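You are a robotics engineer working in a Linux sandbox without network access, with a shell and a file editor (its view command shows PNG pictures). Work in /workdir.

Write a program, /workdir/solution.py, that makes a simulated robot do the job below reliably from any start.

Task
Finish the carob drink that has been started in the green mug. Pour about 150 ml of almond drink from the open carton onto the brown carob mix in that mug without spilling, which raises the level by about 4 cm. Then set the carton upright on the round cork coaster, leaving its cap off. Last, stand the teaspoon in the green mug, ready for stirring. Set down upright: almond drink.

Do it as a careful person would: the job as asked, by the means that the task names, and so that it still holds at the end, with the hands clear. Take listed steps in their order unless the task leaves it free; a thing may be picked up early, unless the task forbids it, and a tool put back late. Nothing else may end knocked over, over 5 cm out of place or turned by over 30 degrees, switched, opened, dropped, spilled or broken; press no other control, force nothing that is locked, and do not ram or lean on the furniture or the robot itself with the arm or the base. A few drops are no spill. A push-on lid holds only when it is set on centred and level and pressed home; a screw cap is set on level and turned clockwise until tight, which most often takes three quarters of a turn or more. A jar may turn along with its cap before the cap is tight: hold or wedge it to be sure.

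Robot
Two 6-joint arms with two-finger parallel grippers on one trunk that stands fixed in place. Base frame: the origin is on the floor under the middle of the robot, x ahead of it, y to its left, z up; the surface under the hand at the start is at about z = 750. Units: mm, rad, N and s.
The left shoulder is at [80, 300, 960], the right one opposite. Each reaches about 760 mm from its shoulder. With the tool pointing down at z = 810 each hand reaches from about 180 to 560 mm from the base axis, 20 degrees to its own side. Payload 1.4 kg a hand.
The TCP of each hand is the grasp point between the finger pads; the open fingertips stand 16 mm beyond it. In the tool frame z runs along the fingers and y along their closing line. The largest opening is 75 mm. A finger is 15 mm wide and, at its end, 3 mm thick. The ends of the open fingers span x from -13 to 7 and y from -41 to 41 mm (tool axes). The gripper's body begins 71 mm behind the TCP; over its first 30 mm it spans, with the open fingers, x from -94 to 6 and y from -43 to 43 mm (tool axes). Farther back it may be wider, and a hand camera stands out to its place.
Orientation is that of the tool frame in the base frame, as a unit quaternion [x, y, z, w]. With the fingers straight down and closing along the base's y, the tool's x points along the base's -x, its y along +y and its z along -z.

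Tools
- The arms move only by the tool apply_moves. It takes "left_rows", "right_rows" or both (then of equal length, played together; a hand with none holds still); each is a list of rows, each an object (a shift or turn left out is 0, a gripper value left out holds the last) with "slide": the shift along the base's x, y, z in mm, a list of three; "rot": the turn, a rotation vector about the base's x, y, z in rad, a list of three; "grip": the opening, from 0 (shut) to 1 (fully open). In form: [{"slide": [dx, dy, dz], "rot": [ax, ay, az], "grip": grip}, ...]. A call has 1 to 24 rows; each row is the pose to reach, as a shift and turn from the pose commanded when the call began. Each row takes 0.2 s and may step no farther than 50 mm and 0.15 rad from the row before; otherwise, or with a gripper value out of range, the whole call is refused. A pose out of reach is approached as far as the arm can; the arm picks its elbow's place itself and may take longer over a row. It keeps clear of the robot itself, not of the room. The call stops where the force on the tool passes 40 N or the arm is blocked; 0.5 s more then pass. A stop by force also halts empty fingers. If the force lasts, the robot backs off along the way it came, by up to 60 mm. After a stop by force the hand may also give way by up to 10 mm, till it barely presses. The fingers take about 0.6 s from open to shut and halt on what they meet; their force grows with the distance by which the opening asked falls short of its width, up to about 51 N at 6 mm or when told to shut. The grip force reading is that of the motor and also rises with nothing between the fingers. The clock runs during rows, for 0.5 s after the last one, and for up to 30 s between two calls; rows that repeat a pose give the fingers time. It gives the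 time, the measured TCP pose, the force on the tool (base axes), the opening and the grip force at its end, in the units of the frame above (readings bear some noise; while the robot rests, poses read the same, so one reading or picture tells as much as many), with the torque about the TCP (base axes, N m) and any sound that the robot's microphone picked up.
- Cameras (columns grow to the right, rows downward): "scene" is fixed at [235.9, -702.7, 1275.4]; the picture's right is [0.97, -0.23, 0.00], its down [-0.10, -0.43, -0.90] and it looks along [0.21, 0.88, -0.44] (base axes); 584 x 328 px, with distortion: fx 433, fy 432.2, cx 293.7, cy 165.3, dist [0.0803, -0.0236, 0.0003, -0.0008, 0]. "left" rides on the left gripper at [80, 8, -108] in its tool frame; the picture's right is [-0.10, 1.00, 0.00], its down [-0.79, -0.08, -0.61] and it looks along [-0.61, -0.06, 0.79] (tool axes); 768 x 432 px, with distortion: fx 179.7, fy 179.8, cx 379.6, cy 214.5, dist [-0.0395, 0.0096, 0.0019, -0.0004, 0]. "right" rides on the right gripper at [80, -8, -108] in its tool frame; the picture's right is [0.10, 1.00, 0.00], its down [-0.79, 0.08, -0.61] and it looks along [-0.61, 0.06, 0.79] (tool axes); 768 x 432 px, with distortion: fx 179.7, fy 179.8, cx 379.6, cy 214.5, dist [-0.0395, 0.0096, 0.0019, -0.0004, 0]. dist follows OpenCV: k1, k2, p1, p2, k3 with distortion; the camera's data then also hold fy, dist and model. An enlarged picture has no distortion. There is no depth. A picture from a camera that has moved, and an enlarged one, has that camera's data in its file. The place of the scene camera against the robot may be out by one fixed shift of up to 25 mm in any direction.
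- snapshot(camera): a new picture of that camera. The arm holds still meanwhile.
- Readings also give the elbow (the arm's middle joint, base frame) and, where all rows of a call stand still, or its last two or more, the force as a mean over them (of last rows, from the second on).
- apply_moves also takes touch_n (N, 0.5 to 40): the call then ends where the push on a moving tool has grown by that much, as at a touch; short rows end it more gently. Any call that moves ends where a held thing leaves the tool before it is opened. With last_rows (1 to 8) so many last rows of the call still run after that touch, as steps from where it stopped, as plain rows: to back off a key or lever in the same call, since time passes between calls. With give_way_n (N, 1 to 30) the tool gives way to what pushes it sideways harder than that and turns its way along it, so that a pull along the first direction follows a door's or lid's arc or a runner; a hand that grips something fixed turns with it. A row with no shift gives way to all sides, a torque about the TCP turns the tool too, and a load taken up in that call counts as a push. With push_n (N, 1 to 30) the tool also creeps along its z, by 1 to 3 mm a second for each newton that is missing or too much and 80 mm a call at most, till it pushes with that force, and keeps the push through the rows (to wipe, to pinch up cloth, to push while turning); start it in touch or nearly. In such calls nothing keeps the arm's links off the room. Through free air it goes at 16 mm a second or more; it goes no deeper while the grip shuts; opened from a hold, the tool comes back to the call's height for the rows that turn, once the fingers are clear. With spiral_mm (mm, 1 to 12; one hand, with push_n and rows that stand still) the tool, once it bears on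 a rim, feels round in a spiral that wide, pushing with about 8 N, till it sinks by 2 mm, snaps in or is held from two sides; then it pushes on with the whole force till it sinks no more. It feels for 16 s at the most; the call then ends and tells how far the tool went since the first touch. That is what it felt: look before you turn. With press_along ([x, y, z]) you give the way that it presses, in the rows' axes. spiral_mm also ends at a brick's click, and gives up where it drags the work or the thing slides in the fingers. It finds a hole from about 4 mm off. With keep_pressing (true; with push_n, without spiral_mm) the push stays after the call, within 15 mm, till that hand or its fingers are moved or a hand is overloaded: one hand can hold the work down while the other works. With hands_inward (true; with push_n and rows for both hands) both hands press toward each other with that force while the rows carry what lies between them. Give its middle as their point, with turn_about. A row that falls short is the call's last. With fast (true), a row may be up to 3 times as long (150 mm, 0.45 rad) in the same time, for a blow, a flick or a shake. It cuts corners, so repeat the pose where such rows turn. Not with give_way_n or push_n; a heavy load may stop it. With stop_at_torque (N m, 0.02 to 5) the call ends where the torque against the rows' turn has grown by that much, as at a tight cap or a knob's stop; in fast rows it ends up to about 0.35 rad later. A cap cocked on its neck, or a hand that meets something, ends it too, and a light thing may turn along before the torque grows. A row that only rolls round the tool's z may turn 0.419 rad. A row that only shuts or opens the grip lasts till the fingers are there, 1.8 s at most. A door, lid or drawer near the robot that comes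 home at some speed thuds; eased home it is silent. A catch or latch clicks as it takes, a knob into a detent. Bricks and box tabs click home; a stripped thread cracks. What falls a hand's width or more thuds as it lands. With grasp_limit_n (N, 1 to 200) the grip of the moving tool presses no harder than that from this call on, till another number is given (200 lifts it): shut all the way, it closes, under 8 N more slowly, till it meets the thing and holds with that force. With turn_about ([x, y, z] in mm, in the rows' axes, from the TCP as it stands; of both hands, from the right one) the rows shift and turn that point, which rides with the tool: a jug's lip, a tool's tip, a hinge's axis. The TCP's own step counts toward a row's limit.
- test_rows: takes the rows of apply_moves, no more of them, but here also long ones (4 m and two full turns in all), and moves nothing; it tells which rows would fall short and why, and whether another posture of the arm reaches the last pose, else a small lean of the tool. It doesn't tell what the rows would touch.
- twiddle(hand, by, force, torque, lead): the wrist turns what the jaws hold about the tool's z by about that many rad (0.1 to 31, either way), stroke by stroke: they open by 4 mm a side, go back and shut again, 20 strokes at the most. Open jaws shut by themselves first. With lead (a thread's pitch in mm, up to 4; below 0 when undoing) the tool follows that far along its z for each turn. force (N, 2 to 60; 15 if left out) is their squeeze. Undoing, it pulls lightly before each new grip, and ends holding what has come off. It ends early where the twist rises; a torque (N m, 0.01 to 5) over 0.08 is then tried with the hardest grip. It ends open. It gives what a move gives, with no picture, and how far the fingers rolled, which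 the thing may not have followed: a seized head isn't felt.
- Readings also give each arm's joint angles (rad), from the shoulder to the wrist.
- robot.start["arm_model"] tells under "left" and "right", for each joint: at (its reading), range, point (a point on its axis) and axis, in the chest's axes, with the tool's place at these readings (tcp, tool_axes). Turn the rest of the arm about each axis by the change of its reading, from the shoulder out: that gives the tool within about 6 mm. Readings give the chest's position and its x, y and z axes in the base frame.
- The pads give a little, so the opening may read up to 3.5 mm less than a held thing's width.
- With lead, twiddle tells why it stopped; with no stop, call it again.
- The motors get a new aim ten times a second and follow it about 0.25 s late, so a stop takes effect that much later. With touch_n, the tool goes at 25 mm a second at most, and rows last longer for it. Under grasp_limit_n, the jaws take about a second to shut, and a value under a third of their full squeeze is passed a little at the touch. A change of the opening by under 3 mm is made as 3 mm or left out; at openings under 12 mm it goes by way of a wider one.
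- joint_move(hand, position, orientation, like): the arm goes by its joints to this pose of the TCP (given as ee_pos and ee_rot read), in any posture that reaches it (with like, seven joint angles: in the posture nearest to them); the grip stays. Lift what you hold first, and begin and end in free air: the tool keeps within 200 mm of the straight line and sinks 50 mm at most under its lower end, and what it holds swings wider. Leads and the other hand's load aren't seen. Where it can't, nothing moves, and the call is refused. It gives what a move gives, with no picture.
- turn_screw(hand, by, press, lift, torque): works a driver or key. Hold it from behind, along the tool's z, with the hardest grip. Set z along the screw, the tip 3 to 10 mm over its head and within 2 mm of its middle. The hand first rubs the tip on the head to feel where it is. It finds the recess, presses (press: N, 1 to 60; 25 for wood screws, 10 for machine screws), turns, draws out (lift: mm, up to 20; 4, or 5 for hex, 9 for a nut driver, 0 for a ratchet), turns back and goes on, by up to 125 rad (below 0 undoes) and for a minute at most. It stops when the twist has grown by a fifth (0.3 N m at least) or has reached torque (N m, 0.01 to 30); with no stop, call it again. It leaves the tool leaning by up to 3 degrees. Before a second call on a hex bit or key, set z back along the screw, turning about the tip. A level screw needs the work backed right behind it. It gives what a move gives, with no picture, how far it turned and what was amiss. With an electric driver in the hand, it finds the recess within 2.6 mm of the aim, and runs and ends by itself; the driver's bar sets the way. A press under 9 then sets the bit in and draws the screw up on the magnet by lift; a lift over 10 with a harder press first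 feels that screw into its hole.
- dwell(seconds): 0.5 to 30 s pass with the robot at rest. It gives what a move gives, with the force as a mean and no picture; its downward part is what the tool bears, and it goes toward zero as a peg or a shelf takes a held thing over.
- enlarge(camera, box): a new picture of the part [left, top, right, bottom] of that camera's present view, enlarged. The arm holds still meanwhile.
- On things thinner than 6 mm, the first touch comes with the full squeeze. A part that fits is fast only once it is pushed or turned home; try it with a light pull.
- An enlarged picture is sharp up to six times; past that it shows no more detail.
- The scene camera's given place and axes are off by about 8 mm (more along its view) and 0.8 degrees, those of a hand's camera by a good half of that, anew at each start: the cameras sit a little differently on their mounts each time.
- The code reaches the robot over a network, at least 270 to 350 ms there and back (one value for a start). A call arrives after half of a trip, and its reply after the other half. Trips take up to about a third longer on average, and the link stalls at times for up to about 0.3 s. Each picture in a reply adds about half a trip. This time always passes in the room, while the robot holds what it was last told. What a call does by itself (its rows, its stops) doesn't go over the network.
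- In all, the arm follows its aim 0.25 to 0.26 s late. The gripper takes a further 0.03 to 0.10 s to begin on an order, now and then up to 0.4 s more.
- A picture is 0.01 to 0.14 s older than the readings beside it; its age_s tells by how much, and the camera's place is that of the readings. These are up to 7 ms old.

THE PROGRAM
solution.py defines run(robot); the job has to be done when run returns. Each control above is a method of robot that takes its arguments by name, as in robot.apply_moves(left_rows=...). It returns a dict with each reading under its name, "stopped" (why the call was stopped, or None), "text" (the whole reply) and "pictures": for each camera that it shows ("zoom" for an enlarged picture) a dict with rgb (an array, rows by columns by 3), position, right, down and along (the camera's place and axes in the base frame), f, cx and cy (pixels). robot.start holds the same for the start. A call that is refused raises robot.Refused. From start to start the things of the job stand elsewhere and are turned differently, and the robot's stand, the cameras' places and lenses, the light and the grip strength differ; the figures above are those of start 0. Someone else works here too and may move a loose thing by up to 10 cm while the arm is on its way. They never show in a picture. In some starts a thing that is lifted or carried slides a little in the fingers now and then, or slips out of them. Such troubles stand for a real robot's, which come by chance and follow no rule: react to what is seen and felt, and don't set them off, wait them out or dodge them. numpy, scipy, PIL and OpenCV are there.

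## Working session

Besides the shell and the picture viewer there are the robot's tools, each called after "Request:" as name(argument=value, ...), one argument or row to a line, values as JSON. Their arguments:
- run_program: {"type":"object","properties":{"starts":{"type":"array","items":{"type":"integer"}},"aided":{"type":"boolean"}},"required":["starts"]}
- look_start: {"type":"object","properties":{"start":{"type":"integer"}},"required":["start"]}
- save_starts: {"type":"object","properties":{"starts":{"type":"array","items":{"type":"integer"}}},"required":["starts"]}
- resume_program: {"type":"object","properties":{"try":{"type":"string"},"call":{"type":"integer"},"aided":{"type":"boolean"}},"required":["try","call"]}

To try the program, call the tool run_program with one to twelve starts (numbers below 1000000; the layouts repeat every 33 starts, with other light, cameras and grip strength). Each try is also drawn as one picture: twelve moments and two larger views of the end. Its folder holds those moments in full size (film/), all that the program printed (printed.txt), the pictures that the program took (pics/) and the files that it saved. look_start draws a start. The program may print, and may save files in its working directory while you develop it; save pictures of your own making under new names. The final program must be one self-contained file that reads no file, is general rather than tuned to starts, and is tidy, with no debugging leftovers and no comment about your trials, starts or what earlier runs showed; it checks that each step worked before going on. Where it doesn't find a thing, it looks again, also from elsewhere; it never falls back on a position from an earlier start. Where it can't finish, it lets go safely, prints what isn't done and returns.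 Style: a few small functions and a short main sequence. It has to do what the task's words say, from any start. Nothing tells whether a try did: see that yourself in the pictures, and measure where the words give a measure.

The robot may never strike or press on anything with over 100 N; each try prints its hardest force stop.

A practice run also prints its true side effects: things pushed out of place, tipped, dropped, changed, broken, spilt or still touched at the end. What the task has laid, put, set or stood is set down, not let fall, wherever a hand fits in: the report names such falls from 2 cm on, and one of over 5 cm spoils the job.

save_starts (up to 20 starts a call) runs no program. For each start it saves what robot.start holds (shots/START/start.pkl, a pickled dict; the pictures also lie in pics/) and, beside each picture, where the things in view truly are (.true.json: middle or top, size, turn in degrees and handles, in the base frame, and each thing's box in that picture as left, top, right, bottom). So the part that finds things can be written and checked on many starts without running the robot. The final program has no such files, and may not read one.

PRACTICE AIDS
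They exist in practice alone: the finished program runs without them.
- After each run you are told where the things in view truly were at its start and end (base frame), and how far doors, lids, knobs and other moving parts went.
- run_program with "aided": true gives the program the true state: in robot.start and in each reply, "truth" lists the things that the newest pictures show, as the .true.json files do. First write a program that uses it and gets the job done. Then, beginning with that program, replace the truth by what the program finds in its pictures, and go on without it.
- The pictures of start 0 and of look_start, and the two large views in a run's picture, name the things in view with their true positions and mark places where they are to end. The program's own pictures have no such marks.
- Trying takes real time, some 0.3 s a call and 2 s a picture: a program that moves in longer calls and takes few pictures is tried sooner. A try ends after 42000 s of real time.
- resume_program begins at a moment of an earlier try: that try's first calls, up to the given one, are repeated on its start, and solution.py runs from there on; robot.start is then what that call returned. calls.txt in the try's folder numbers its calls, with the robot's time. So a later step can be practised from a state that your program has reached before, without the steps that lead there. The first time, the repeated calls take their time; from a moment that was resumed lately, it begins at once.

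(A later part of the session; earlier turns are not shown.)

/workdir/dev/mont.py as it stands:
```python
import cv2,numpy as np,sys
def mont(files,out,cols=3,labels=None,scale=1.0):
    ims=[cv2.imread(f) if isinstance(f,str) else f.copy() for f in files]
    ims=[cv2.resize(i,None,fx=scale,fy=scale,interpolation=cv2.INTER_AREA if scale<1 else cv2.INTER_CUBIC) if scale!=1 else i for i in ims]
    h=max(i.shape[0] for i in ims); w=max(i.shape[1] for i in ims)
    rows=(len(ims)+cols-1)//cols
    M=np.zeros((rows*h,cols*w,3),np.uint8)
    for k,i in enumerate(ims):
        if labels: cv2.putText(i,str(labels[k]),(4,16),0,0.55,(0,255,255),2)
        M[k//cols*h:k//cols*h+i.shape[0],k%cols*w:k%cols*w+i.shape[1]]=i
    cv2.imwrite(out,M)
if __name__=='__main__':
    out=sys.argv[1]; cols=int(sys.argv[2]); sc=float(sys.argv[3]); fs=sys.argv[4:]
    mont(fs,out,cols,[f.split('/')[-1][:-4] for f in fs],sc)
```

```bash
cd /workdir; cat dev/e3.py; cat dev/ov.py; cat dev/lay.py; cat dev/summ.py; python3 dev/summ.py
```

```text
SURVEY={'left':[[-0.15,-0.08,1.18,1.4,-0.2,0.3],[0.7,-0.1,0.95,1.4,1.1,-1.4],[-0.28,-0.3,1.3,1.1,0.24,-1.5],[-0.6,-0.19,1.15,1.3,-0.82,0.96]],
 'right':[[0.41,0.06,1.07,1.4,-0.2,0.3],[0.93,-0.08,0.95,1.35,0.76,-0.83],[0.47,-0.15,1.0,1.3,-0.27,1.6],[0.0,0.1,0.95,1.2,-0.85,1.5]]}
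AREA=np.array([[x,y,z] for x,y,z in [(280,-160,750),(280,-160,850),(280,400,750),(280,400,950),(760,-100,750),(760,320,750),(680,320,950)]])
SP=np.array([[x,y,750] for x in (190,700) for y in (-380,40)])
def aim(b,h,X,tag):
    C=b.T(h)@CAMT[h]; Y=(X-C[:3,3])@C[:3,:3]; u=Y[:,:2]/np.maximum(Y[:,2:],10)*179.7+[380,215]
    lo=np.clip(u.min(0)-15,0,[768,432]); hi=np.clip(u.max(0)+15,0,[768,432])
    return b.snap(h,tag,[*lo,*hi])
def run(robot):
    b=Bot(robot)
    for h in SIDE:
        T=b.T(h); b.move(h,[pose([T[0,3],T[1,3],945],T[:3,:3]),pose([T[0,3],T[1,3],1080],tool(np.arctan2(T[1,3]-300*SIDE[h],T[0,3]-60),1.05))])
    b.jmove('right',np.array([-0.3,-0.08,1.18,1.4,0,0]))
    for h in SIDE:
        for i,q in enumerate(SURVEY[h]):
            b.jmove(h,np.array(q)); aim(b,h,AREA,'survey')
            if i==0: b.snap(h,'fingers',[290,160,470,260])
        if h=='left': b.jmove(h,np.array([0.4,-0.08,1.18,1.4,0,0]))
    b.jmove('right',np.array([0.3,-0.15,1.35,1.45,0,0])); aim(b,'right',SP,'spoons')
    t=b.thing('teaspoon'); S=np.array(t['centre']); hd=np.arctan2(S[1]+300,S[0]-60)
    for back,z in ((60,250),(100,260),(150,280),(200,300),(250,300)):
        T=look_pose('right',S+[-back*np.cos(hd),-back*np.sin(hd),z],S,-0.55)
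        if margin(ik('right',T))>0.03 and (T@CAMT['right'])[0,3]>150:
            b.jmove('right',ik('right',T)); aim(b,'right',S+np.array([[x,y,0] for x in(-90,90) for y in(-90,90)]),'spoon'); break
    b.save()
import sys; sys.path.insert(0,'dev')
from kin import *
import cv2
from mont import mont
def circle(c,r,n=48):
    a=np.linspace(0,2*np.pi,n); return np.array(c)+r*np.c_[np.cos(a),np.sin(a),0*a]
def things(truth):
    d={t['name']:t for t in truth}; out={}
    if 'mug' in d:
        t=d['mug']; a=np.radians(t['yaw']); out['mug']=np.array([t['centre'][0]-18.5*np.cos(a),t['centre'][1]-18.5*np.sin(a),845])
    if 'coaster' in d: out['coaster']=np.array(d['coaster']['centre'][:2]+[756.])
    if 'almond drink carton' in d:
        t=d['almond drink carton']; out['carton']=np.array(t['centre'][:2]+[np.radians(t['yaw'])])
    if 'teaspoon' in d:
        t=d['teaspoon']; out['spoon']=np.array(t['centre'][:2]+[np.radians(t['yaw'])])
    return out
def draw(p,truth,im=None):
    im=p['rgb'][...,::-1].copy() if im is None else im; o=things(truth); L=[]
    if 'mug' in o: L+=[circle(o['mug'],39),circle(o['mug']-[0,0,95],39)]
    if 'coaster' in o: L+=[circle(o['coaster'],50)]
    if 'carton' in o:
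        x,y,a=o['carton']; R=rot('z',a)
        for z in (750,941): L.append(np.array([[45,30.5,z],[-45,30.5,z],[-45,-30.5,z],[45,-30.5,z],[45,30.5,z]])@R.T+[x,y,0])
        L.append(circle([x,y,953],11))
    if 'spoon' in o:
        x,y,a=o['spoon']; L.append(np.array([[70,0,757],[-70,0,757]])@rot('z',a).T+[x,y,0])
    for X in L:
        if ((X-p['position'])@p['along']).min()<10: continue
        cv2.polylines(im,[np.clip(proj(p,X)*16,-1e6,1e6).astype(np.int32)],False,(0,0,255),1,cv2.LINE_AA,4)
    return im
if __name__=='__main__':
    log=pickle.load(open(sys.argv[1]+'/log.pkl','rb')); idx=eval(sys.argv[2])
    tr={}
    for e in log:
        for t in e['truth'] or []: tr[t['name']]=t
    mont([draw(log[i]['pic'],list(tr.values())) for i in idx],'dev/m.png',2,idx)
import json,numpy as np
def layout(s):
    th={}
    for c in ['scene','left','right']:
        for t in json.load(open(f'shots/{s%33}/pics/000_{c}.true.json'))['things']: th[(t['name'],tuple(t['centre']))]=t
    return list(th.values())
import json,pickle,numpy as np,glob,sys
for s in range(33):
    try: d=pickle.load(open(f'shots/{s}/start.pkl','rb'))
    except Exception: continue
    th={}
    for c in ['scene','left','right']:
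        for t in json.load(open(f'shots/{s}/pics/000_{c}.true.json'))['things']:
            th[(t['name'],tuple(t['centre']))]=t
    print('==',s,'L',d['left_ee_pos'],'R',d['right_ee_pos'],'chest',d['chest position'],'cam',d['pictures']['scene']['position'],d['pictures']['scene']['along'],d['pictures']['scene']['f'],d['pictures']['scene']['rgb'].shape, d['pictures']['left']['f'],d['pictures']['left']['rgb'].shape)
    for (n,c),t in th.items():
        if n in('almond drink carton','mug','coaster','teaspoon'): print('   ',n,c,t.get('size'),t.get('yaw'),t.get('foot_top_z'),t.get('handles'))
    print('    others:',[(n,tuple(int(x) for x in c[:2])) for (n,c),t in th.items() if n not in('almond drink carton','mug','coaster','teaspoon')])
== 0 L [399.2, 301.2, 890.4] R [398.7, -299.7, 885.6] chest [-0.1, -0.0, 960.0] cam [ 235.9 -702.7 1275.4] [ 0.2068  0.8752 -0.4374] 433.0 (328, 584, 3) 179.7 (432, 768, 3)
    almond drink carton (355.0, 241.0, 852.0) [90.0, 61.0, 203.0] -67.0 [750.0, 953.0] None
    mug (391.0, 78.0, 797.0) [116.0, 78.0, 95.0] 162.0 [750.0, 845.0] [[340.0, 95.0, 805.0]]
    coaster (590.0, 176.0, 753.0) [100.0, 100.0, 6.0] 122.0 [750.0, 756.0] None
    teaspoon (382.0, -81.0, 757.0) [140.0, 29.0, 14.0] -23.0 [750.0, 764.0] [[364.0, -74.0, 757.0]]
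    others: [('lid', (400, 420)), ('lid', (685, 322)), ('kitchen scale tare button', (522, 541)), ('carob jar', (685, 322)), ('napkin', (611, -476)), ('small dish', (685, -298)), ('kitchen scale', (605, 600)), ('small dish', (725, 87))]
== 1 L [308.2, 302.4, 885.3] R [398.0, -299.8, 884.3] chest [-0.0, -0.1, 960.0] cam [ 693.3  693.2 1294.8] [-0.4217 -0.8008 -0.4254] 420.6 (328, 584, 3) 179.7 (432, 768, 3)
    almond drink carton (458.0, 281.0, 851.0) [90.0, 61.0, 203.0] 74.0 [750.0, 953.0] None
    mug (454.0, -22.0, 797.0) [116.0, 78.0, 95.0] -81.0 [750.0, 845.0] [[462.0, -75.0, 805.0]]
    coaster (587.0, 56.0, 753.0) [100.0, 100.0, 6.0] 23.0 [750.0, 756.0] None
    teaspoon (406.0, -255.0, 757.0) [140.0, 29.0, 14.0] -28.0 [750.0, 764.0] [[389.0, -246.0, 757.0]]
    others: [('lid', (450, 370)), ('kitchen scale tare button', (572, 491)), ('small dish', (735, -341)), ('napkin', (661, -526)), ('lid', (735, 279)), ('carob jar', (735, 279)), ('kitchen scale', (655, 550))]
== 2 L [397.4, 301.4, 885.0] R [397.0, -301.1, 884.5] chest [-0.0, -0.2, 959.8] cam [ 845.1  559.3 1285.6] [-0.5049 -0.7076 -0.4944] 349.6 (328, 584, 3) 179.7 (432, 768, 3)
    almond drink carton (446.0, 139.0, 851.0) [90.0, 61.0, 203.0] 154.0 [750.0, 953.0] None
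    mug (581.0, 20.0, 797.0) [116.0, 78.0, 95.0] 152.0 [750.0, 845.0] [[534.0, 46.0, 805.0]]
    coaster (605.0, 177.0, 753.0) [100.0, 100.0, 6.0] 8.0 [750.0, 756.0] None
    teaspoon (327.0, -186.0, 757.0) [140.0, 29.0, 14.0] 31.0 [750.0, 764.0] [[310.0, -196.0, 757.0]]
    others: [('lid', (400, 320)), ('kitchen scale tare button', (522, 441)), ('lid', (685, 309)), ('carob jar', (685, 309)), ('kitchen scale', (605, 500)), ('small dish', (685, -311)), ('napkin', (611, -576)), ('small dish', (725, 73))]
== 3 L [497.2, 299.0, 884.7] R [398.4, -298.8, 884.3] chest [-0.0, -0.0, 960.1] cam [ 5.8100e+01 -9.0000e-01  1.4808e+03] [ 0.6849 -0.0061 -0.7286] 240.1 (328, 584, 3) 179.7 (432, 768, 3)
    almond drink carton (396.0, 209.0, 851.0) [90.0, 61.0, 203.0] -100.0 [750.0, 953.0] None
    mug (448.0, -50.0, 797.0) [116.0, 78.0, 95.0] -113.0 [750.0, 845.0] [[427.0, -100.0, 805.0]]
    coaster (660.0, 38.0, 753.0) [100.0, 100.0, 6.0] -78.0 [750.0, 756.0] None
    teaspoon (601.0, -215.0, 757.0) [140.0, 29.0, 14.0] 77.0 [750.0, 764.0] [[597.0, -234.0, 757.0]]
    others: [('lid', (450, 370)), ('kitchen scale tare button', (572, 491)), ('lid', (735, 300)), ('carob jar', (735, 300)), ('kitchen scale', (655, 550)), ('small dish', (735, -320)), ('napkin', (661, -526)), ('small dish', (775, 65))]
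== 4 L [306.7, 299.2, 885.3] R [397.5, -303.1, 884.6] chest [0.0, -0.1, 959.9] cam [ 694.7  657.7 1185.4] [-0.5355 -0.7881 -0.3036] 396.1 (328, 584, 3) 179.7 (432, 768, 3)
    almond drink carton (483.0, 290.0, 851.0) [90.0, 61.0, 203.0] 126.0 [750.0, 953.0] None
    mug (407.0, -12.0, 797.0) [116.0, 78.0, 95.0] -97.0 [750.0, 845.0] [[400.0, -65.0, 805.0]]
    coaster (450.0, 131.0, 753.0) [100.0, 100.0, 6.0] 176.0 [750.0, 756.0] None
    teaspoon (250.0, -225.0, 757.0) [140.0, 29.0, 14.0] 164.0 [750.0, 764.0] [[269.0, -230.0, 757.0]]
    others: [('lid', (350, 370)), ('small dish', (635, -345)), ('kitchen scale tare button', (472, 491)), ('napkin', (561, -526)), ('lid', (635, 275)), ('carob jar', (635, 275)), ('kitchen scale', (555, 550)), ('painted mug', (750, -98))]
== 5 L [497.6, 303.5, 885.1] R [397.4, -300.3, 884.3] chest [-0.0, -0.1, 959.9] cam [  -29.8 -1026.9  1241.8] [ 0.293   0.9093 -0.2955] 433.0 (328, 584, 3) 179.7 (432, 768, 3)
    almond drink carton (386.0, 223.0, 851.0) [90.0, 61.0, 203.0] -44.0 [750.0, 953.0] None
    mug (404.0, 10.0, 797.0) [116.0, 78.0, 95.0] 71.0 [750.0, 845.0] [[421.0, 61.0, 805.0]]
    coaster (550.0, 53.0, 753.0) [100.0, 100.0, 6.0] -7.0 [750.0, 756.0] None
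    teaspoon (316.0, -190.0, 757.0) [140.0, 29.0, 14.0] -131.0 [750.0, 764.0] [[329.0, -175.0, 757.0]]
    others: [('lid', (635, 286)), ('carob jar', (635, 286)), ('lid', (350, 370)), ('kitchen scale tare button', (472, 491)), ('small dish', (635, -334)), ('kitchen scale', (555, 550)), ('napkin', (561, -526)), ('small dish', (675, 51)), ('lid', (850, 441)), ('almonds jar', (850, 441)), ('syrup bottle flip lid', (875, 131)), ('syrup bottle', (875, 131))]
== 6 L [267.9, 581.1, 887.5] R [397.7, -300.9, 884.2] chest [-0.1, -0.1, 960.1] cam [ 829.  -544.8 1293.4] [-0.5325  0.726  -0.4351] 405.9 (328, 584, 3) 179.7 (432, 768, 3)
    almond drink carton (448.0, 259.0, 851.0) [90.0, 61.0, 203.0] -5.0 [750.0, 953.0] None
    mug (457.0, 94.0, 797.0) [116.0, 78.0, 95.0] 93.0 [750.0, 845.0] [[454.0, 147.0, 805.0]]
    coaster (590.0, 229.0, 753.0) [100.0, 100.0, 6.0] -94.0 [750.0, 756.0] None
    teaspoon (349.0, -109.0, 757.0) [140.0, 29.0, 14.0] 53.0 [750.0, 764.0] [[337.0, -124.0, 757.0]]
    others: [('lid', (350, 420)), ('kitchen scale tare button', (472, 541)), ('small dish', (635, -276)), ('napkin', (561, -476)), ('kitchen scale', (555, 600)), ('lid', (635, 344)), ('carob jar', (635, 344))]
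== 7 L [258.8, 590.0, 897.8] R [399.3, -297.8, 875.0] chest [-0.0, -0.1, 960.0] cam [ 720.5  938.7 1195.3] [-0.3908 -0.8786 -0.2745] 433.0 (328, 584, 3) 179.7 (432, 768, 3)
    almond drink carton (432.0, 343.0, 851.0) [90.0, 61.0, 203.0] 77.0 [750.0, 953.0] None
    mug (400.0, 94.0, 797.0) [116.0, 78.0, 95.0] 78.0 [750.0, 845.0] [[410.0, 146.0, 805.0]]
    coaster (535.0, 215.0, 753.0) [100.0, 100.0, 6.0] -159.0 [750.0, 756.0] None
    teaspoon (504.0, -77.0, 757.0) [140.0, 29.0, 14.0] -123.0 [750.0, 764.0] [[514.0, -61.0, 757.0]]
    others: [('small dish', (635, -250)), ('kitchen scale tare button', (472, 491)), ('lid', (350, 370)), ('napkin', (561, -526)), ('kitchen scale', (555, 550)), ('lid', (635, 370))]
== 8 L [399.0, 303.1, 886.4] R [397.7, -301.4, 884.5] chest [0.0, -0.2, 959.9] cam [-223.4 1390.5 1471.3] [ 0.3761 -0.8623 -0.3391] 433.0 (328, 584, 3) 179.7 (432, 768, 3)
    almond drink carton (363.0, 113.0, 851.0) [90.0, 61.0, 203.0] 120.0 [750.0, 953.0] None
    mug (526.0, 4.0, 797.0) [116.0, 78.0, 95.0] 93.0 [750.0, 845.0] [[523.0, 57.0, 805.0]]
    coaster (526.0, 279.0, 753.0) [100.0, 100.0, 6.0] 5.0 [750.0, 756.0] None
    teaspoon (359.0, -100.0, 757.0) [140.0, 29.0, 14.0] 44.0 [750.0, 764.0] [[345.0, -114.0, 757.0]]
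    others: [('lid', (350, 320)), ('kitchen scale tare button', (472, 441)), ('kitchen scale', (555, 500)), ('lid', (675, 275)), ('carob jar', (675, 275)), ('small dish', (675, -345)), ('napkin', (561, -576)), ('small dish', (715, 40))]
== 9 L [396.4, 300.5, 887.1] R [397.7, -300.8, 884.2] chest [0.1, -0.1, 960.0] cam [-327.  -873.6 1147.5] [ 0.5875  0.7894 -0.1779] 433.0 (328, 584, 3) 179.7 (432, 768, 3)
    almond drink carton (357.0, 206.0, 851.0) [90.0, 61.0, 203.0] -50.0 [750.0, 953.0] None
    mug (563.0, -22.0, 797.0) [116.0, 78.0, 95.0] -88.0 [750.0, 845.0] [[565.0, -75.0, 805.0]]
    coaster (595.0, 118.0, 753.0) [100.0, 100.0, 6.0] 152.0 [750.0, 756.0] None
    teaspoon (347.0, -174.0, 757.0) [140.0, 29.0, 14.0] -138.0 [750.0, 764.0] [[361.0, -161.0, 757.0]]
    others: [('lid', (400, 370)), ('kitchen scale tare button', (522, 491)), ('lid', (726, 325)), ('napkin', (611, -526)), ('carob jar', (726, 325)), ('kitchen scale', (605, 550)), ('small dish', (726, -295)), ('small dish', (766, 90))]
== 10 L [396.1, 301.4, 885.0] R [397.9, -303.1, 884.3] chest [0.1, 0.1, 960.1] cam [ 717.2 -669.3 1286.8] [-0.3456  0.8218 -0.453 ] 382.3 (328, 584, 3) 179.7 (432, 768, 3)
    almond drink carton (459.0, 189.0, 851.0) [90.0, 61.0, 203.0] 131.0 [750.0, 953.0] None
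    mug (464.0, -32.0, 797.0) [116.0, 78.0, 95.0] 115.0 [750.0, 845.0] [[442.0, 17.0, 805.0]]
    coaster (696.0, 8.0, 753.0) [100.0, 100.0, 6.0] -158.0 [750.0, 756.0] None
    teaspoon (430.0, -168.0, 757.0) [140.0, 29.0, 14.0] 30.0 [750.0, 764.0] [[413.0, -178.0, 757.0]]
    others: [('lid', (550, 270)), ('kitchen scale tare button', (672, 391)), ('lid', (777, 225)), ('carob jar', (777, 225)), ('kitchen scale', (755, 450)), ('small dish', (777, -395))]
== 11 L [397.1, 298.3, 885.6] R [398.6, -303.2, 884.4] chest [0.1, 0.0, 960.2] cam [  99.6   92.9 1713.1] [ 0.3467 -0.083  -0.9343] 376.3 (328, 584, 3) 179.7 (432, 768, 3)
    almond drink carton (558.0, 241.0, 851.0) [90.0, 61.0, 203.0] -98.0 [750.0, 953.0] None
    mug (491.0, 73.0, 797.0) [116.0, 78.0, 95.0] 74.0 [750.0, 845.0] [[506.0, 125.0, 805.0]]
    coaster (623.0, 84.0, 753.0) [100.0, 100.0, 6.0] 1.0 [750.0, 756.0] None
    teaspoon (332.0, -94.0, 757.0) [140.0, 29.0, 14.0] -164.0 [750.0, 764.0] [[351.0, -89.0, 757.0]]
    others: [('lid', (400, 370)), ('kitchen scale tare button', (522, 491)), ('lid', (719, 325)), ('napkin', (611, -526)), ('carob jar', (719, 325)), ('small dish', (719, -295)), ('kitchen scale', (605, 550)), ('small dish', (759, 90))]
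== 12 L [397.8, 298.3, 885.1] R [395.7, -299.6, 884.1] chest [-0.1, 0.0, 960.0] cam [ 664.2  750.7 1180.3] [-0.213  -0.913  -0.3479] 335.2 (328, 584, 3) 179.7 (432, 768, 3)
    almond drink carton (581.0, 238.0, 851.0) [90.0, 61.0, 203.0] -152.0 [750.0, 953.0] None
    mug (490.0, 58.0, 797.0) [116.0, 78.0, 95.0] 53.0 [750.0, 845.0] [[522.0, 101.0, 805.0]]
    coaster (700.0, 221.0, 753.0) [100.0, 100.0, 6.0] -90.0 [750.0, 756.0] None
    teaspoon (538.0, -241.0, 757.0) [140.0, 29.0, 14.0] -20.0 [750.0, 764.0] [[520.0, -234.0, 757.0]]
    others: [('lid', (500, 420)), ('kitchen scale tare button', (622, 541)), ('napkin', (711, -476)), ('lid', (785, 336)), ('carob jar', (785, 336)), ('small dish', (785, -284)), ('kitchen scale', (705, 600))]
== 13 L [308.0, 297.8, 884.5] R [397.0, -297.0, 884.4] chest [0.0, -0.1, 959.9] cam [  47.2 1692.8 2113. ] [ 0.1602 -0.8148 -0.5571] 433.0 (328, 584, 3) 179.7 (432, 768, 3)
    almond drink carton (474.0, 227.0, 851.0) [90.0, 61.0, 203.0] -115.0 [750.0, 953.0] None
< truncated lines 160-165 >
....0, 953.0] None
    mug (557.0, -4.0, 797.0) [116.0, 78.0, 95.0] -145.0 [750.0, 845.0] [[513.0, -35.0, 805.0]]
    coaster (549.0, 241.0, 753.0) [100.0, 100.0, 6.0] -49.0 [750.0, 756.0] None
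    teaspoon (515.0, -173.0, 757.0) [140.0, 29.0, 14.0] -144.0 [750.0, 764.0] [[531.0, -162.0, 757.0]]
    others: [('lid', (400, 320)), ('kitchen scale tare button', (522, 441)), ('lid', (685, 310)), ('carob jar', (685, 310)), ('kitchen scale', (605, 500)), ('small dish', (685, -310)), ('small dish', (725, 75)), ('napkin', (611, -576)), ('lid', (900, 465)), ('almonds jar', (900, 465))]
== 15 L [284.1, 573.8, 886.6] R [394.2, -302.4, 884.6] chest [-0.1, -0.1, 959.9] cam [ 790.5 -630.  1206.2] [-0.4346  0.8342 -0.3396] 383.7 (328, 584, 3) 179.7 (432, 768, 3)
    almond drink carton (440.0, 304.0, 851.0) [90.0, 61.0, 203.0] 149.0 [750.0, 953.0] None
    mug (480.0, 56.0, 797.0) [116.0, 78.0, 95.0] 97.0 [750.0, 845.0] [[473.0, 109.0, 805.0]]
    coaster (594.0, 186.0, 753.0) [100.0, 100.0, 6.0] -91.0 [750.0, 756.0] None
    teaspoon (492.0, -98.0, 757.0) [140.0, 29.0, 14.0] -164.0 [750.0, 764.0] [[511.0, -92.0, 757.0]]
    others: [('lid', (350, 420)), ('kitchen scale tare button', (472, 541)), ('napkin', (561, -476)), ('kitchen scale', (555, 600)), ('small dish', (672, -245)), ('lid', (672, 375)), ('carob jar', (672, 375))]
== 16 L [393.9, 299.4, 889.6] R [397.7, -299.2, 884.5] chest [0.1, -0.0, 959.9] cam [  91.8 -675.9 1241.6] [ 0.2801  0.8651 -0.416 ] 433.0 (328, 584, 3) 179.7 (432, 768, 3)
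    almond drink carton (350.0, 161.0, 851.0) [90.0, 61.0, 203.0] -37.0 [750.0, 953.0] None
    mug (395.0, 22.0, 797.0) [116.0, 78.0, 95.0] -75.0 [750.0, 845.0] [[409.0, -30.0, 805.0]]
    coaster (598.0, 157.0, 753.0) [100.0, 100.0, 6.0] -9.0 [750.0, 756.0] None
    teaspoon (450.0, -149.0, 757.0) [140.0, 29.0, 14.0] 90.0 [750.0, 764.0] [[450.0, -168.0, 757.0]]
    others: [('lid', (350, 370)), ('kitchen scale tare button', (472, 491)), ('lid', (676, 325)), ('carob jar', (676, 325)), ('small dish', (676, -295)), ('napkin', (561, -526)), ('kitchen scale', (555, 550)), ('small dish', (716, 90))]
== 17 L [397.8, 302.7, 885.1] R [397.0, -301.3, 884.3] chest [-0.1, 0.0, 959.9] cam [1092.5 -938.2 1248.6] [-0.5676  0.7692 -0.2935] 433.0 (328, 584, 3) 179.7 (432, 768, 3)
    almond drink carton (399.0, 154.0, 851.0) [90.0, 61.0, 203.0] -27.0 [750.0, 953.0] None
    mug (490.0, -10.0, 797.0) [116.0, 78.0, 95.0] -117.0 [750.0, 845.0] [[466.0, -57.0, 805.0]]
    coaster (431.0, 290.0, 753.0) [100.0, 100.0, 6.0] 41.0 [750.0, 756.0] None
    teaspoon (618.0, -223.0, 757.0) [140.0, 29.0, 14.0] -45.0 [750.0, 764.0] [[604.0, -210.0, 757.0]]
    others: [('lid', (538, 361)), ('kitchen scale tare button', (340, 398)), ('lid', (339, 226)), ('carob jar', (538, 361)), ('kitchen scale', (357, 499)), ('small dish', (732, 223)), ('lid', (581, 623)), ('almonds jar', (581, 623)), ('syrup bottle flip lid', (817, 421)), ('syrup bottle', (817, 421))]
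== 18 L [496.2, 299.8, 884.4] R [397.1, -300.6, 884.8] chest [-0.0, -0.0, 960.0] cam [ 332.1  758.1 1242.3] [ 0.1061 -0.9095 -0.402 ] 361.9 (328, 584, 3) 179.7 (432, 768, 3)
    almond drink carton (386.0, 211.0, 851.0) [90.0, 61.0, 203.0] -136.0 [750.0, 953.0] None
    mug (444.0, 29.0, 797.0) [116.0, 78.0, 95.0] 10.0 [750.0, 845.0] [[496.0, 39.0, 805.0]]
    coaster (652.0, 221.0, 753.0) [100.0, 100.0, 6.0] -100.0 [750.0, 756.0] None
    teaspoon (604.0, -133.0, 757.0) [140.0, 29.0, 14.0] 37.0 [750.0, 764.0] [[589.0, -145.0, 757.0]]
    others: [('lid', (450, 470)), ('lid', (735, 367)), ('carob jar', (735, 367)), ('napkin', (661, -426)), ('kitchen scale tare button', (572, 591)), ('small dish', (775, 131)), ('small dish', (735, -253)), ('kitchen scale', (655, 650))]
== 19 L [496.7, 303.2, 863.8] R [397.4, -302.1, 884.1] chest [-0.0, 0.1, 960.0] cam [ 138.6 -730.1 1253.7] [ 0.1522  0.9198 -0.3616] 428.7 (328, 584, 3) 179.7 (432, 768, 3)
    almond drink carton (399.0, 209.0, 851.0) [90.0, 61.0, 203.0] 21.0 [750.0, 953.0] None
    mug (471.0, 38.0, 797.0) [116.0, 78.0, 95.0] 151.0 [750.0, 845.0] [[425.0, 64.0, 805.0]]
    coaster (538.0, 203.0, 753.0) [100.0, 100.0, 6.0] -39.0 [750.0, 756.0] None
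    teaspoon (277.0, -59.0, 757.0) [140.0, 29.0, 14.0] 105.0 [750.0, 764.0] [[282.0, -78.0, 757.0]]
    others: [('lid', (625, 375)), ('carob jar', (625, 375)), ('napkin', (511, -476)), ('lid', (300, 420)), ('small dish', (664, 140)), ('small dish', (625, -245)), ('kitchen scale tare button', (422, 541)), ('kitchen scale', (505, 600)), ('syrup bottle', (865, 220)), ('syrup bottle flip lid', (865, 220)), ('painted mug', (740, 2)), ('lid', (840, 530))]
== 20 L [305.8, 300.0, 885.0] R [397.7, -300.0, 884.4] chest [-0.1, 0.0, 960.1] cam [  48.5  -11.5 1469.5] [ 0.5951 -0.0727 -0.8003] 196.9 (328, 584, 3) 179.7 (432, 768, 3)
    almond drink carton (458.0, 291.0, 851.0) [90.0, 61.0, 203.0] -76.0 [750.0, 953.0] None
    mug (385.0, 138.0, 797.0) [116.0, 78.0, 95.0] -130.0 [750.0, 845.0] [[350.0, 97.0, 805.0]]
    coaster (643.0, 265.0, 753.0) [100.0, 100.0, 6.0] -87.0 [750.0, 756.0] None
    teaspoon (447.0, -176.0, 757.0) [140.0, 29.0, 14.0] -123.0 [750.0, 764.0] [[457.0, -160.0, 757.0]]
    others: [('lid', (350, 420)), ('napkin', (561, -476)), ('small dish', (669, -245)), ('kitchen scale tare button', (472, 541)), ('lid', (669, 375)), ('carob jar', (669, 375)), ('kitchen scale', (555, 600))]
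== 21 L [305.6, 297.6, 884.9] R [397.4, -299.4, 884.6] chest [-0.1, 0.1, 960.0] cam [ 635.5  747.8 1207.7] [-0.3291 -0.8833 -0.3337] 393.0 (328, 584, 3) 179.7 (432, 768, 3)
    almond drink carton (461.0, 271.0, 851.0) [90.0, 61.0, 203.0] 159.0 [750.0, 953.0] None
    mug (426.0, 38.0, 797.0) [116.0, 78.0, 95.0] 45.0 [750.0, 845.0] [[464.0, 76.0, 805.0]]
    coaster (592.0, 109.0, 753.0) [100.0, 100.0, 6.0] 69.0 [750.0, 756.0] None
    teaspoon (313.0, -229.0, 757.0) [140.0, 29.0, 14.0] -146.0 [750.0, 764.0] [[329.0, -218.0, 757.0]]
    others: [('lid', (400, 420)), ('napkin', (611, -476)), ('small dish', (685, -294)), ('lid', (685, 326)), ('carob jar', (685, 326)), ('kitchen scale', (605, 600))]
== 22 L [496.4, 303.4, 884.8] R [398.4, -300.6, 884.4] chest [0.1, 0.1, 959.9] cam [ 874.1 -654.5 1127.3] [-0.5895  0.7576 -0.2803] 340.7 (328, 584, 3) 179.7 (432, 768, 3)
    almond drink carton (413.0, 233.0, 851.0) [90.0, 61.0, 203.0] -25.0 [750.0, 953.0] None
    mug (403.0, 5.0, 797.0) [116.0, 78.0, 95.0] 69.0 [750.0, 845.0] [[423.0, 55.0, 805.0]]
    coaster (595.0, 213.0, 753.0) [100.0, 100.0, 6.0] 100.0 [750.0, 756.0] None
    teaspoon (485.0, -257.0, 757.0) [140.0, 29.0, 14.0] 131.0 [750.0, 764.0] [[498.0, -272.0, 757.0]]
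    others: [('lid', (400, 320)), ('kitchen scale tare button', (522, 441)), ('lid', (721, 275)), ('carob jar', (721, 275)), ('kitchen scale', (605, 500)), ('small dish', (721, -345)), ('napkin', (611, -576)), ('small dish', (760, 40))]
== 23 L [498.1, 303.4, 873.2] R [397.1, -302.7, 884.6] chest [-0.1, 0.1, 960.0] cam [  50.    10.9 1471.2] [ 0.609   0.069  -0.7902] 241.8 (328, 584, 3) 179.7 (432, 768, 3)
    almond drink carton (416.0, 268.0, 851.0) [90.0, 61.0, 203.0] -147.0 [750.0, 953.0] None
    mug (545.0, 20.0, 797.0) [116.0, 78.0, 95.0] 89.0 [750.0, 845.0] [[546.0, 73.0, 805.0]]
    coaster (572.0, 192.0, 753.0) [100.0, 100.0, 6.0] 77.0 [750.0, 756.0] None
    teaspoon (340.0, -144.0, 757.0) [140.0, 29.0, 14.0] 70.0 [750.0, 764.0] [[334.0, -162.0, 757.0]]
    others: [('lid', (654, 325)), ('lid', (400, 370)), ('carob jar', (654, 325)), ('kitchen scale tare button', (522, 491)), ('small dish', (654, -295)), ('kitchen scale', (605, 550)), ('small dish', (694, 90)), ('napkin', (611, -526)), ('lid', (869, 480)), ('almonds jar', (869, 480)), ('syrup bottle flip lid', (894, 170)), ('syrup bottle', (894, 170))]
== 24 L [396.9, 300.2, 885.0] R [398.4, -299.7, 884.5] chest [0.1, 0.0, 960.1] cam [ 854.7 -922.2 1322.1] [-0.4096  0.8459 -0.3415] 433.0 (328, 584, 3) 179.7 (432, 768, 3)
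    almond drink carton (447.0, 139.0, 851.0) [90.0, 61.0, 203.0] 59.0 [750.0, 953.0] None
    mug (603.0, -38.0, 797.0) [116.0, 78.0, 95.0] 3.0 [750.0, 845.0] [[656.0, -35.0, 805.0]]
    coaster (588.0, 72.0, 753.0) [100.0, 100.0, 6.0] -174.0 [750.0, 756.0] None
    teaspoon (428.0, -51.0, 757.0) [140.0, 29.0, 14.0] 105.0 [750.0, 764.0] [[433.0, -70.0, 757.0]]
    others: [('lid', (400, 370)), ('kitchen scale tare button', (522, 491)), ('lid', (685, 264)), ('carob jar', (685, 264)), ('small dish', (685, -356)), ('napkin', (611, -526)), ('kitchen scale', (605, 550)), ('small dish', (725, 29))]
== 25 L [306.1, 300.3, 884.7] R [395.3, -299.8, 884.5] chest [-0.0, -0.0, 960.1] cam [ 791.5 -643.9 1138.1] [-0.5561  0.7762 -0.297 ] 337.0 (328, 584, 3) 179.7 (432, 768, 3)
    almond drink carton (483.0, 217.0, 851.0) [90.0, 61.0, 203.0] 152.0 [750.0, 953.0] None
    mug (382.0, 76.0, 797.0) [116.0, 78.0, 95.0] 107.0 [750.0, 845.0] [[366.0, 127.0, 805.0]]
    coaster (544.0, 47.0, 753.0) [100.0, 100.0, 6.0] -160.0 [750.0, 756.0] None
    teaspoon (491.0, -199.0, 757.0) [140.0, 29.0, 14.0] -156.0 [750.0, 764.0] [[509.0, -191.0, 757.0]]
    others: [('lid', (350, 370)), ('small dish', (635, -334)), ('kitchen scale tare button', (472, 491)), ('napkin', (561, -526)), ('lid', (635, 286)), ('carob jar', (635, 286)), ('kitchen scale', (555, 550)), ('painted mug', (750, -87))]
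== 26 L [398.8, 302.7, 885.6] R [398.0, -297.6, 884.3] chest [0.1, -0.1, 960.0] cam [ 257.6 -740.7 1255.9] [ 0.0419  0.8941 -0.446 ] 324.1 (328, 584, 3) 179.7 (432, 768, 3)
    almond drink carton (396.0, 131.0, 851.0) [90.0, 61.0, 203.0] 69.0 [750.0, 953.0] None
    mug (450.0, 18.0, 797.0) [116.0, 78.0, 95.0] 175.0 [750.0, 845.0] [[397.0, 22.0, 805.0]]
    coaster (544.0, 218.0, 753.0) [100.0, 100.0, 6.0] -164.0 [750.0, 756.0] None
    teaspoon (370.0, -293.0, 757.0) [140.0, 29.0, 14.0] 7.0 [750.0, 764.0] [[351.0, -296.0, 757.0]]
    others: [('lid', (400, 320)), ('kitchen scale tare button', (522, 441)), ('lid', (685, 238)), ('carob jar', (685, 238)), ('kitchen scale', (605, 500)), ('small dish', (685, -382)), ('napkin', (611, -576)), ('painted mug', (800, -135))]
== 27 L [398.1, 299.4, 885.6] R [399.2, -299.8, 884.8] chest [-0.0, -0.0, 960.2] cam [ 766.5 -654.  1220. ] [-0.4331  0.8059 -0.4036] 327.7 (328, 584, 3) 179.7 (432, 768, 3)
    almond drink carton (476.0, 183.0, 851.0) [90.0, 61.0, 203.0] -10.0 [750.0, 953.0] None
    mug (503.0, 33.0, 797.0) [116.0, 78.0, 95.0] 102.0 [750.0, 845.0] [[492.0, 86.0, 805.0]]
    coaster (609.0, 192.0, 753.0) [100.0, 100.0, 6.0] 27.0 [750.0, 756.0] None
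    teaspoon (526.0, -219.0, 757.0) [140.0, 29.0, 14.0] 7.0 [750.0, 764.0] [[507.0, -221.0, 757.0]]
    others: [('lid', (400, 370)), ('kitchen scale tare button', (522, 491)), ('lid', (724, 325)), ('napkin', (611, -526)), ('carob jar', (724, 325)), ('small dish', (724, -295)), ('kitchen scale', (605, 550)), ('small dish', (764, 90))]
== 28 L [397.2, 296.9, 885.3] R [397.9, -297.3, 884.2] chest [0.1, 0.1, 960.0] cam [ 821.7 -665.  1129.7] [-0.5262  0.8202 -0.2247] 402.8 (328, 584, 3) 179.7 (432, 768, 3)
    almond drink carton (518.0, 119.0, 851.0) [90.0, 61.0, 203.0] -37.0 [750.0, 953.0] None
    mug (520.0, -17.0, 797.0) [116.0, 78.0, 95.0] -69.0 [750.0, 845.0] [[540.0, -67.0, 805.0]]
    coaster (659.0, 103.0, 753.0) [100.0, 100.0, 6.0] -78.0 [750.0, 756.0] None
    teaspoon (355.0, -156.0, 757.0) [140.0, 29.0, 14.0] 148.0 [750.0, 764.0] [[371.0, -166.0, 757.0]]
    others: [('lid', (500, 320)), ('lid', (748, 275)), ('carob jar', (748, 275)), ('small dish', (748, -345)), ('kitchen scale', (705, 500)), ('napkin', (711, -576))]
== 29 L [397.7, 297.1, 885.3] R [397.4, -299.9, 884.0] chest [-0.1, 0.1, 960.1] cam [1121.4   22.6 1109.9] [-0.9769 -0.0286 -0.2119] 378.0 (328, 584, 3) 179.7 (432, 768, 3)
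    almond drink carton (346.0, 130.0, 851.0) [90.0, 61.0, 203.0] 60.0 [750.0, 953.0] None
    mug (425.0, -61.0, 797.0) [116.0, 78.0, 95.0] -126.0 [750.0, 845.0] [[394.0, -105.0, 805.0]]
    coaster (436.0, 228.0, 753.0) [100.0, 100.0, 6.0] -45.0 [750.0, 756.0] None
    teaspoon (495.0, -199.0, 757.0) [140.0, 29.0, 14.0] 33.0 [750.0, 764.0] [[479.0, -210.0, 757.0]]
    others: [('lid', (462, 356)), ('carob jar', (462, 356)), ('lid', (269, 226)), ('kitchen scale tare button', (270, 398)), ('kitchen scale', (286, 499)), ('small dish', (655, 217)), ('lid', (504, 617)), ('almonds jar', (504, 617)), ('syrup bottle flip lid', (741, 416)), ('syrup bottle', (741, 416)), ('painted mug', (807, 173)), ('lid', (819, 345))]
== 30 L [497.0, 303.2, 885.4] R [397.7, -302.1, 884.8] chest [-0.0, 0.0, 960.1] cam [ 879.8 -970.2 1197.2] [-0.4744  0.8551 -0.2092] 433.0 (328, 584, 3) 179.7 (432, 768, 3)
    almond drink carton (375.0, 194.0, 851.0) [90.0, 61.0, 203.0] 103.0 [750.0, 953.0] None
    mug (425.0, 52.0, 797.0) [116.0, 78.0, 95.0] 135.0 [750.0, 845.0] [[387.0, 89.0, 805.0]]
    coaster (571.0, 156.0, 753.0) [100.0, 100.0, 6.0] 1.0 [750.0, 756.0] None
    teaspoon (344.0, -85.0, 757.0) [140.0, 29.0, 14.0] -161.0 [750.0, 764.0] [[362.0, -79.0, 757.0]]
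    others: [('lid', (400, 320)), ('kitchen scale tare button', (522, 441)), ('lid', (685, 346)), ('carob jar', (685, 346)), ('kitchen scale', (605, 500)), ('small dish', (685, -274)), ('small dish', (725, 111)), ('napkin', (611, -576)), ('syrup bottle flip lid', (925, 191)), ('syrup bottle', (925, 191)), ('painted mug', (800, -27)), ('lid', (900, 501))]
== 31 L [227.6, 610.5, 877.6] R [397.5, -300.8, 884.2] chest [-0.0, -0.0, 960.1] cam [ 446.2  951.7 1322.5] [-0.1585 -0.8983 -0.4098] 433.0 (328, 584, 3) 179.7 (432, 768, 3)
    almond drink carton (408.0, 381.0, 851.0) [90.0, 61.0, 203.0] 68.0 [750.0, 953.0] None
    mug (349.0, 140.0, 797.0) [116.0, 78.0, 95.0] -179.0 [750.0, 845.0] [[296.0, 139.0, 805.0]]
    coaster (446.0, 260.0, 753.0) [100.0, 100.0, 6.0] -90.0 [750.0, 756.0] None
    teaspoon (345.0, -164.0, 757.0) [140.0, 29.0, 14.0] 76.0 [750.0, 764.0] [[340.0, -183.0, 757.0]]
    others: [('small dish', (531, -245)), ('kitchen scale tare button', (422, 541)), ('lid', (300, 420)), ('napkin', (511, -476)), ('kitchen scale', (505, 600)), ('tea strainer', (716, -285)), ('banana', (716, -460)), ('lid', (531, 375)), ('side plate', (716, -460)), ('carob jar', (531, 375)), ('painted mug', (646, 2)), ('cereal bowl', (751, -110))]
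== 32 L [397.1, 300.6, 884.8] R [397.9, -302.9, 884.4] chest [0.1, 0.0, 960.0] cam [  32.9    6.7 2072.1] [ 0.362  -0.007  -0.9322] 433.0 (328, 584, 3) 179.7 (432, 768, 3)
    almond drink carton (624.0, 138.0, 851.0) [90.0, 61.0, 203.0] -97.0 [750.0, 953.0] None
    mug (467.0, -97.0, 797.0) [116.0, 78.0, 95.0] 86.0 [750.0, 845.0] [[471.0, -44.0, 805.0]]
    coaster (617.0, -39.0, 753.0) [100.0, 100.0, 6.0] 87.0 [750.0, 756.0] None
    teaspoon (580.0, -230.0, 757.0) [140.0, 29.0, 14.0] 121.0 [750.0, 764.0] [[590.0, -247.0, 757.0]]
    others: [('lid', (450, 270)), ('kitchen scale tare button', (572, 391)), ('kitchen scale', (655, 450)), ('lid', (735, 185)), ('carob jar', (735, 185)), ('small dish', (735, -435)), ('napkin', (661, -626))]
```

```bash
cd /workdir; cat dev/truecam.py; cat dev/errfit.py; cat dev/mont.py; cat dev/feas.py
```

```text
import sys; sys.path.insert(0,'dev')
from ov import *
from lay import layout
from scipy.optimize import least_squares, minimize
from scipy.ndimage import map_coordinates
def chans(rgb):
    L=np.log(cv2.GaussianBlur(rgb.astype(np.float32),(0,0),0.6)+6)
    v=L.mean(2); m=(v>np.percentile(v,45))&(np.ptp(L,axis=2)<0.3)
    L=L-np.median(L[m],axis=0)
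    g=L[...,1]-np.maximum(L[...,0],L[...,2]); w=L[...,0]-L[...,2]
    return dict(green=np.clip(g/0.3,0,1),cork=np.clip(w/0.6,0,1)*(g<0.05),beige=np.clip(w/0.33,0,1)*(g<0.05),lum=L.mean(2))
def moved(p,x):
    R=Rot.from_rotvec(x[:3]).as_matrix(); q=dict(p)
    for k in('right','down','along'): q[k]=R@p[k]
    q['position']=p['position']+(x[3:6] if len(x)>3 else 0); return q
def samp(im,uv): return map_coordinates(im,[uv[:,1],uv[:,0]],order=1,cval=np.nan)
A=np.linspace(0,2*np.pi,48,endpoint=False); U=np.c_[np.cos(A),np.sin(A),0*A]
def curves(o,cam):
    "points, inward(+colour) direction, channel"
    out=[]; M=o['mug']; K=o['coaster']; x,y,a=o['carton']
    d=cam-M; d[2]=0; dist=np.linalg.norm(d); d/=dist; near=U@d>0.35
    out.append((M+U[near]*37.3,U[near],'green'))
    out.append((M-[0,0,93]+U[U@d>0.5]*38.3,-U[U@d>0.5],'green'))
    if dist>50:
      for s in(1,-1):
        n=rot('z',s*np.arccos(39/dist))@d; z=np.linspace(5,88,12)
        out.append((M+n*39-np.outer(z,[0,0,1]),np.tile(-n,(12,1)),'green'))
    d=cam-K; d[2]=0; d/=np.linalg.norm(d)
    out.append((K+U*50-np.outer((U@d>0.1)*5.5,[0,0,1]),-U,'cork'))
    R=rot('z',a); t=np.linspace(-0.9,0.9,14)
    for n,e in (([1,0,0],[0,30,0]),([-1,0,0],[0,30,0]),([0,1,0],[44,0,0]),([0,-1,0],[44,0,0])):
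        n=np.array(n); P=(n*[44.5,29.5,0]+np.outer(t,e)+[0,0,941])@R.T+[x,y,0]
        if n[0] and (cam-P[0])@(R@n)>0: continue
        out.append((P,np.tile(-R@n,(len(t),1)),'beige'))
    return out
def fit(p,o):
    ch=chans(p['rgb']); bl={k:cv2.GaussianBlur(v.astype(np.float32),(0,0),2.5) for k,v in ch.items()}
    cv=curves(o,p['position'].copy())
    def score(x):
        q=moved(p,x); s=0
        for P,N,c in cv:
            if ((P-q['position'])@q['along']).min()<20: continue
            s+=np.nansum(samp(bl[c],proj(q,P+N*6))-samp(bl[c],proj(q,P-N*6)))
        return -s
    g=np.radians(np.arange(-7.5,8,2.5)); cand=sorted(((score(np.array([a,b,c])),(a,b,c)) for a in g for b in g for c in g))[:3]
    res=[minimize(lambda y:score(y*[.03,.03,.03,8,8,8])+0.5*(y[3:]**2).sum(),np.r_[np.array(c)/.03,0,0,0],method='Powell',options=dict(xtol=.03,ftol=1e-3)) for _,c in cand]
    x=min(res,key=lambda r:r.fun).x*[.03,.03,.03,8,8,8]
    for reach in (6,4,3):
        q=moved(p,x); E=[]
        for i,(P,N,c) in enumerate(curves(o,q['position'].copy())):
            if ((P-q['position'])@q['along']).min()<20: continue
            u=proj(q,P); t=proj(q,P+np.cross(N,[0,0,1]) if np.ptp(P[:,2])<20 else P+[0,0,1])-u; n=np.c_[-t[:,1],t[:,0]]; n/=np.linalg.norm(n,axis=1)[:,None]
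            n*=np.sign(((proj(q,P+N)-u)*n).sum(1))[:,None]
            s=np.arange(-reach-1.5,reach+1.6,0.25); pr=samp(ch[c],(u[:,None]+n[:,None]*s[:,None]).reshape(-1,2)).reshape(len(u),-1)
            d=pr[:,8:]-pr[:,:-8]; ok=~np.isnan(d).any(1); d=np.nan_to_num(d); k=d.argmax(1)
            for j in np.where(ok&(d.max(1)>0.35)&(k>1)&(k<d.shape[1]-2))[0]:
                w=np.clip(d[j]-0.6*d[j].max(),0,None)*(abs(np.arange(d.shape[1])-k[j])<8)
                E.append(np.r_[P[j],u[j]+n[j]*(w@s[4:-4]/w.sum()),n[j],'green cork beige'.split().index(c)])
        if len(E)<20: return None
        E=np.array(E)
        f=lambda x:np.r_[((proj(moved(p,x),E[:,:3])-E[:,3:5])*E[:,5:7]).sum(1),x[3:]/30]
        r=least_squares(f,x,loss='soft_l1',f_scale=0.5,x_scale=[.01]*3+[3]*3); x=r.x
    cnt=np.bincount(E[:,7].astype(int)[abs(r.fun[:-3])<1.2],minlength=3)
    return x,cnt,np.median(abs(r.fun)),E,np.sqrt(np.diag(np.linalg.inv(r.jac.T@r.jac)))
if __name__=='__main__':
    for run in sys.argv[1:]:
        s=int(run.split('start')[1]); log=pickle.load(open(run+'/log.pkl','rb')); o=things(layout(s)); out=[]; ims=[]
        for i,e in enumerate(log):
            r=fit(e['pic'],o)
            if r is None: continue
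            x,cnt,med,E,sd=r; h=e['cam']; q=myq(h,e['r'][h+'_joint angles']); p=e['pic']
            Rc=np.c_[p['right'],p['down'],p['along']]; Rt=Rc@CAMT[h][:3,:3].T
            tcp=p['position']-Rt@CAMT[h][:3,3]; Rn=Rot.from_rotvec(x[:3]).as_matrix()@Rt; tcp2=p['position']+x[3:]-Rn@CAMT[h][:3,3]
            q2=ik(h,pose(tcp2,Rn)); 
            print(i,h[0],cnt,f'{med:.2f}','q',np.round(q,2),'rot(tool)',np.round(np.degrees(x[:3]@Rt),1),'dTCP',np.round(tcp2-tcp,0),'dq',None if q2 is None else np.round(np.degrees(q2-q),1),f'sd {np.degrees(sd[:3].max()):.2f}')
            out.append(dict(i=i,hand=h,q=q,x=x,cnt=cnt,med=med,E=E,sd=sd,pic={k:v for k,v in p.items() if k!='rgb'}))
            ims.append(draw(moved(p,x),layout(s)))
        pickle.dump(out,open(run+'/true.pkl','wb')); mont(ims[::2],run+'/fit.png',3,[o['i'] for o in out[::2]],0.75)
import sys; sys.path.insert(0,'dev')
from ov import *
from scipy.optimize import least_squares
def axes(h,q):
    T,(sh,el,wr,W)=fk(h,q,True); Rb=rot('z',q[0]); R4=Rb@rot('y',q[1]+q[2]+q[3])
    ax=np.array([[0,0,1],Rb[:,1],Rb[:,1],Rb[:,1],R4[:,0],T[:3,2]]); pt=np.array([[60,300*SIDE[h],960],sh,el,wr,W,W])
    return T,ax,pt
def tau(h,q):
    T,ax,pt=axes(h,q); m=[(1.24,(pt[1]+pt[2])/2,1),(0.85,(pt[2]+pt[3])/2,2),(0.46,(pt[3]+pt[4])/2,3),(0.35,pt[4]+T[:3,2]*20,4),(0.55,pt[4]+T[:3,:3]@[5,0,85],5)]
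    return np.array([sum(np.cross(c-pt[j],[0,0,-9.81*k])@ax[j] for k,c,i in m if i>=j) for j in range(6)])/1000
def model(name,h,d,x):
    q=d['q']; T,ax,pt=d['ax']; p=d['pic']; C=pose(p['position'],np.c_[p['right'],p['down'],p['along']])
    Tt=C@np.linalg.inv(CAMT[h]); tcp=Tt[:3,3]
    dq=x[:6].copy(); k=12
    if 'g' in name: dq+=np.r_[0,x[k:k+5]]*d['tau']*[1,.1,.1,1,1,5]; k+=5
    if 's' in name: dq+=np.r_[0,x[k:k+5]]*np.tanh(d['tau']/0.05); k+=5
    rv=dq@ax; J=np.cross(ax,tcp-pt); dp=dq@J
    if 'P' in name: dp=dp+x[k:k+6]@J; k+=6
    if 'b' in name: dp=dp+x[k:k+3]*200; k+=3
    Tn=pose(tcp+dp,Rot.from_rotvec(rv).as_matrix()@Tt[:3,:3])
    Cn=Tn@CAMT[h]@pose(x[6:9]*200,Rot.from_rotvec(x[9:12]).as_matrix())
    q=dict(p); q['position']=Cn[:3,3]; q['right'],q['down'],q['along']=Cn[:3,:3].T
    if 'f' in name: q['f']=p['f']*(1+x[k]); q['fy']=p['fy']*(1+x[k])
    return q
def npar(name): return 12+5*('g' in name)+5*('s' in name)+6*('P' in name)+3*('b' in name)+('f' in name)
if __name__=='__main__':
  np.set_printoptions(linewidth=200,suppress=True,precision=1)
  for run in sys.argv[2:]:
    D=pickle.load(open(run+'/true.pkl','rb'))
    for h in SIDE:
        ds=[d for d in D if d['hand']==h and d['cnt'].min()>15]
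        for d in ds: d['ax']=axes(h,d['q']); d['tau']=tau(h,d['q'])
        own=np.sqrt(np.mean([d['med']**2 for d in ds]))
        for name in sys.argv[1].split(','):
            def f(x): return np.concatenate([((proj(model(name,h,d,x),d['E'][:,:3])-d['E'][:,3:5])*d['E'][:,5:7]).sum(1) for d in ds]+[x*10])
            r=least_squares(f,np.zeros(npar(name)),loss='soft_l1',f_scale=0.7,x_scale=0.01)
            print(run[-7:],h[0],len(ds),f'{name:5s} own {own:.2f} med {np.median(abs(r.fun)):.2f} cost {r.cost:.0f}','dq',np.degrees(r.x[:6]),'cam',r.x[6:9]*200,np.degrees(r.x[9:12]),np.degrees(r.x[12:]))
import cv2,numpy as np,sys
def mont(files,out,cols=3,labels=None,scale=1.0):
    ims=[cv2.imread(f) if isinstance(f,str) else f.copy() for f in files]
    ims=[cv2.resize(i,None,fx=scale,fy=scale,interpolation=cv2.INTER_AREA if scale<1 else cv2.INTER_CUBIC) if scale!=1 else i for i in ims]
    h=max(i.shape[0] for i in ims); w=max(i.shape[1] for i in ims)
    rows=(len(ims)+cols-1)//cols
    M=np.zeros((rows*h,cols*w,3),np.uint8)
    for k,i in enumerate(ims):
        if labels: cv2.putText(i,str(labels[k]),(4,16),0,0.55,(0,255,255),2)
        M[k//cols*h:k//cols*h+i.shape[0],k%cols*w:k%cols*w+i.shape[1]]=i
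    cv2.imwrite(out,M)
if __name__=='__main__':
    out=sys.argv[1]; cols=int(sys.argv[2]); sc=float(sys.argv[3]); fs=sys.argv[4:]
    mont(fs,out,cols,[f.split('/')[-1][:-4] for f in fs],sc)
import sys; sys.path.insert(0,'dev')
from ov import *
from lay import layout
D=np.radians
def grasp_in_carton(th,d,dh): return pose([d-45,0,191-dh],tool(0,D(th)))
def ok(T,h='left'):
    q=ik(h,T); m=margin(q)
    if m<0.05: return False
    for P in ([80,0,-108],[-44,0,-166],[-44,0,-100],[0,0,-70]):
        X=T[:3,3]+T[:3,:3]@P
        if X[0]<150+30 and X[2]<905+40: return False
    return True
for s in range(33):
    o=things(layout(s)); x,y,a=o['carton']; out=[]
    for th,d,dh in [(5,40,75),(12,38,78),(20,35,70),(30,30,62),(45,28,50),(60,30,45)]:
        G=grasp_in_carton(th,d,dh); n=''
        for k in (0,1):
            C=pose([x,y,750],rot('z',a+k*np.pi)); T=C@G
            back=C@pose([-d-35,0,10])@G; 
            n+= ('G' if ok(back) else 'g') if ok(T) and ok(pose([0,0,30])@T) else '-'
        pl=sum(ok(pose(o['coaster'],rot('z',b))@G) for b in D(np.arange(-180,180,10)))
        po=0
        for b in D(np.arange(-180,180,10)):
            if all(ok(pose(o['mug']+[0,0,z],rot('z',b)@rot('x',D(t)))@pose([0,0,-203])@G) for t,z in [(40,110),(65,70),(95,60)]): po+=1
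        out.append(f'{th}:{n} {po:2d} {pl:2d}')
    rel=(np.degrees(a-np.arctan2(y-300,x-60))+90)%180-90
    print(f'{s:2d} r={np.hypot(x-60,y-300):.0f} rel={rel:4.0f} |',' | '.join(out))
```

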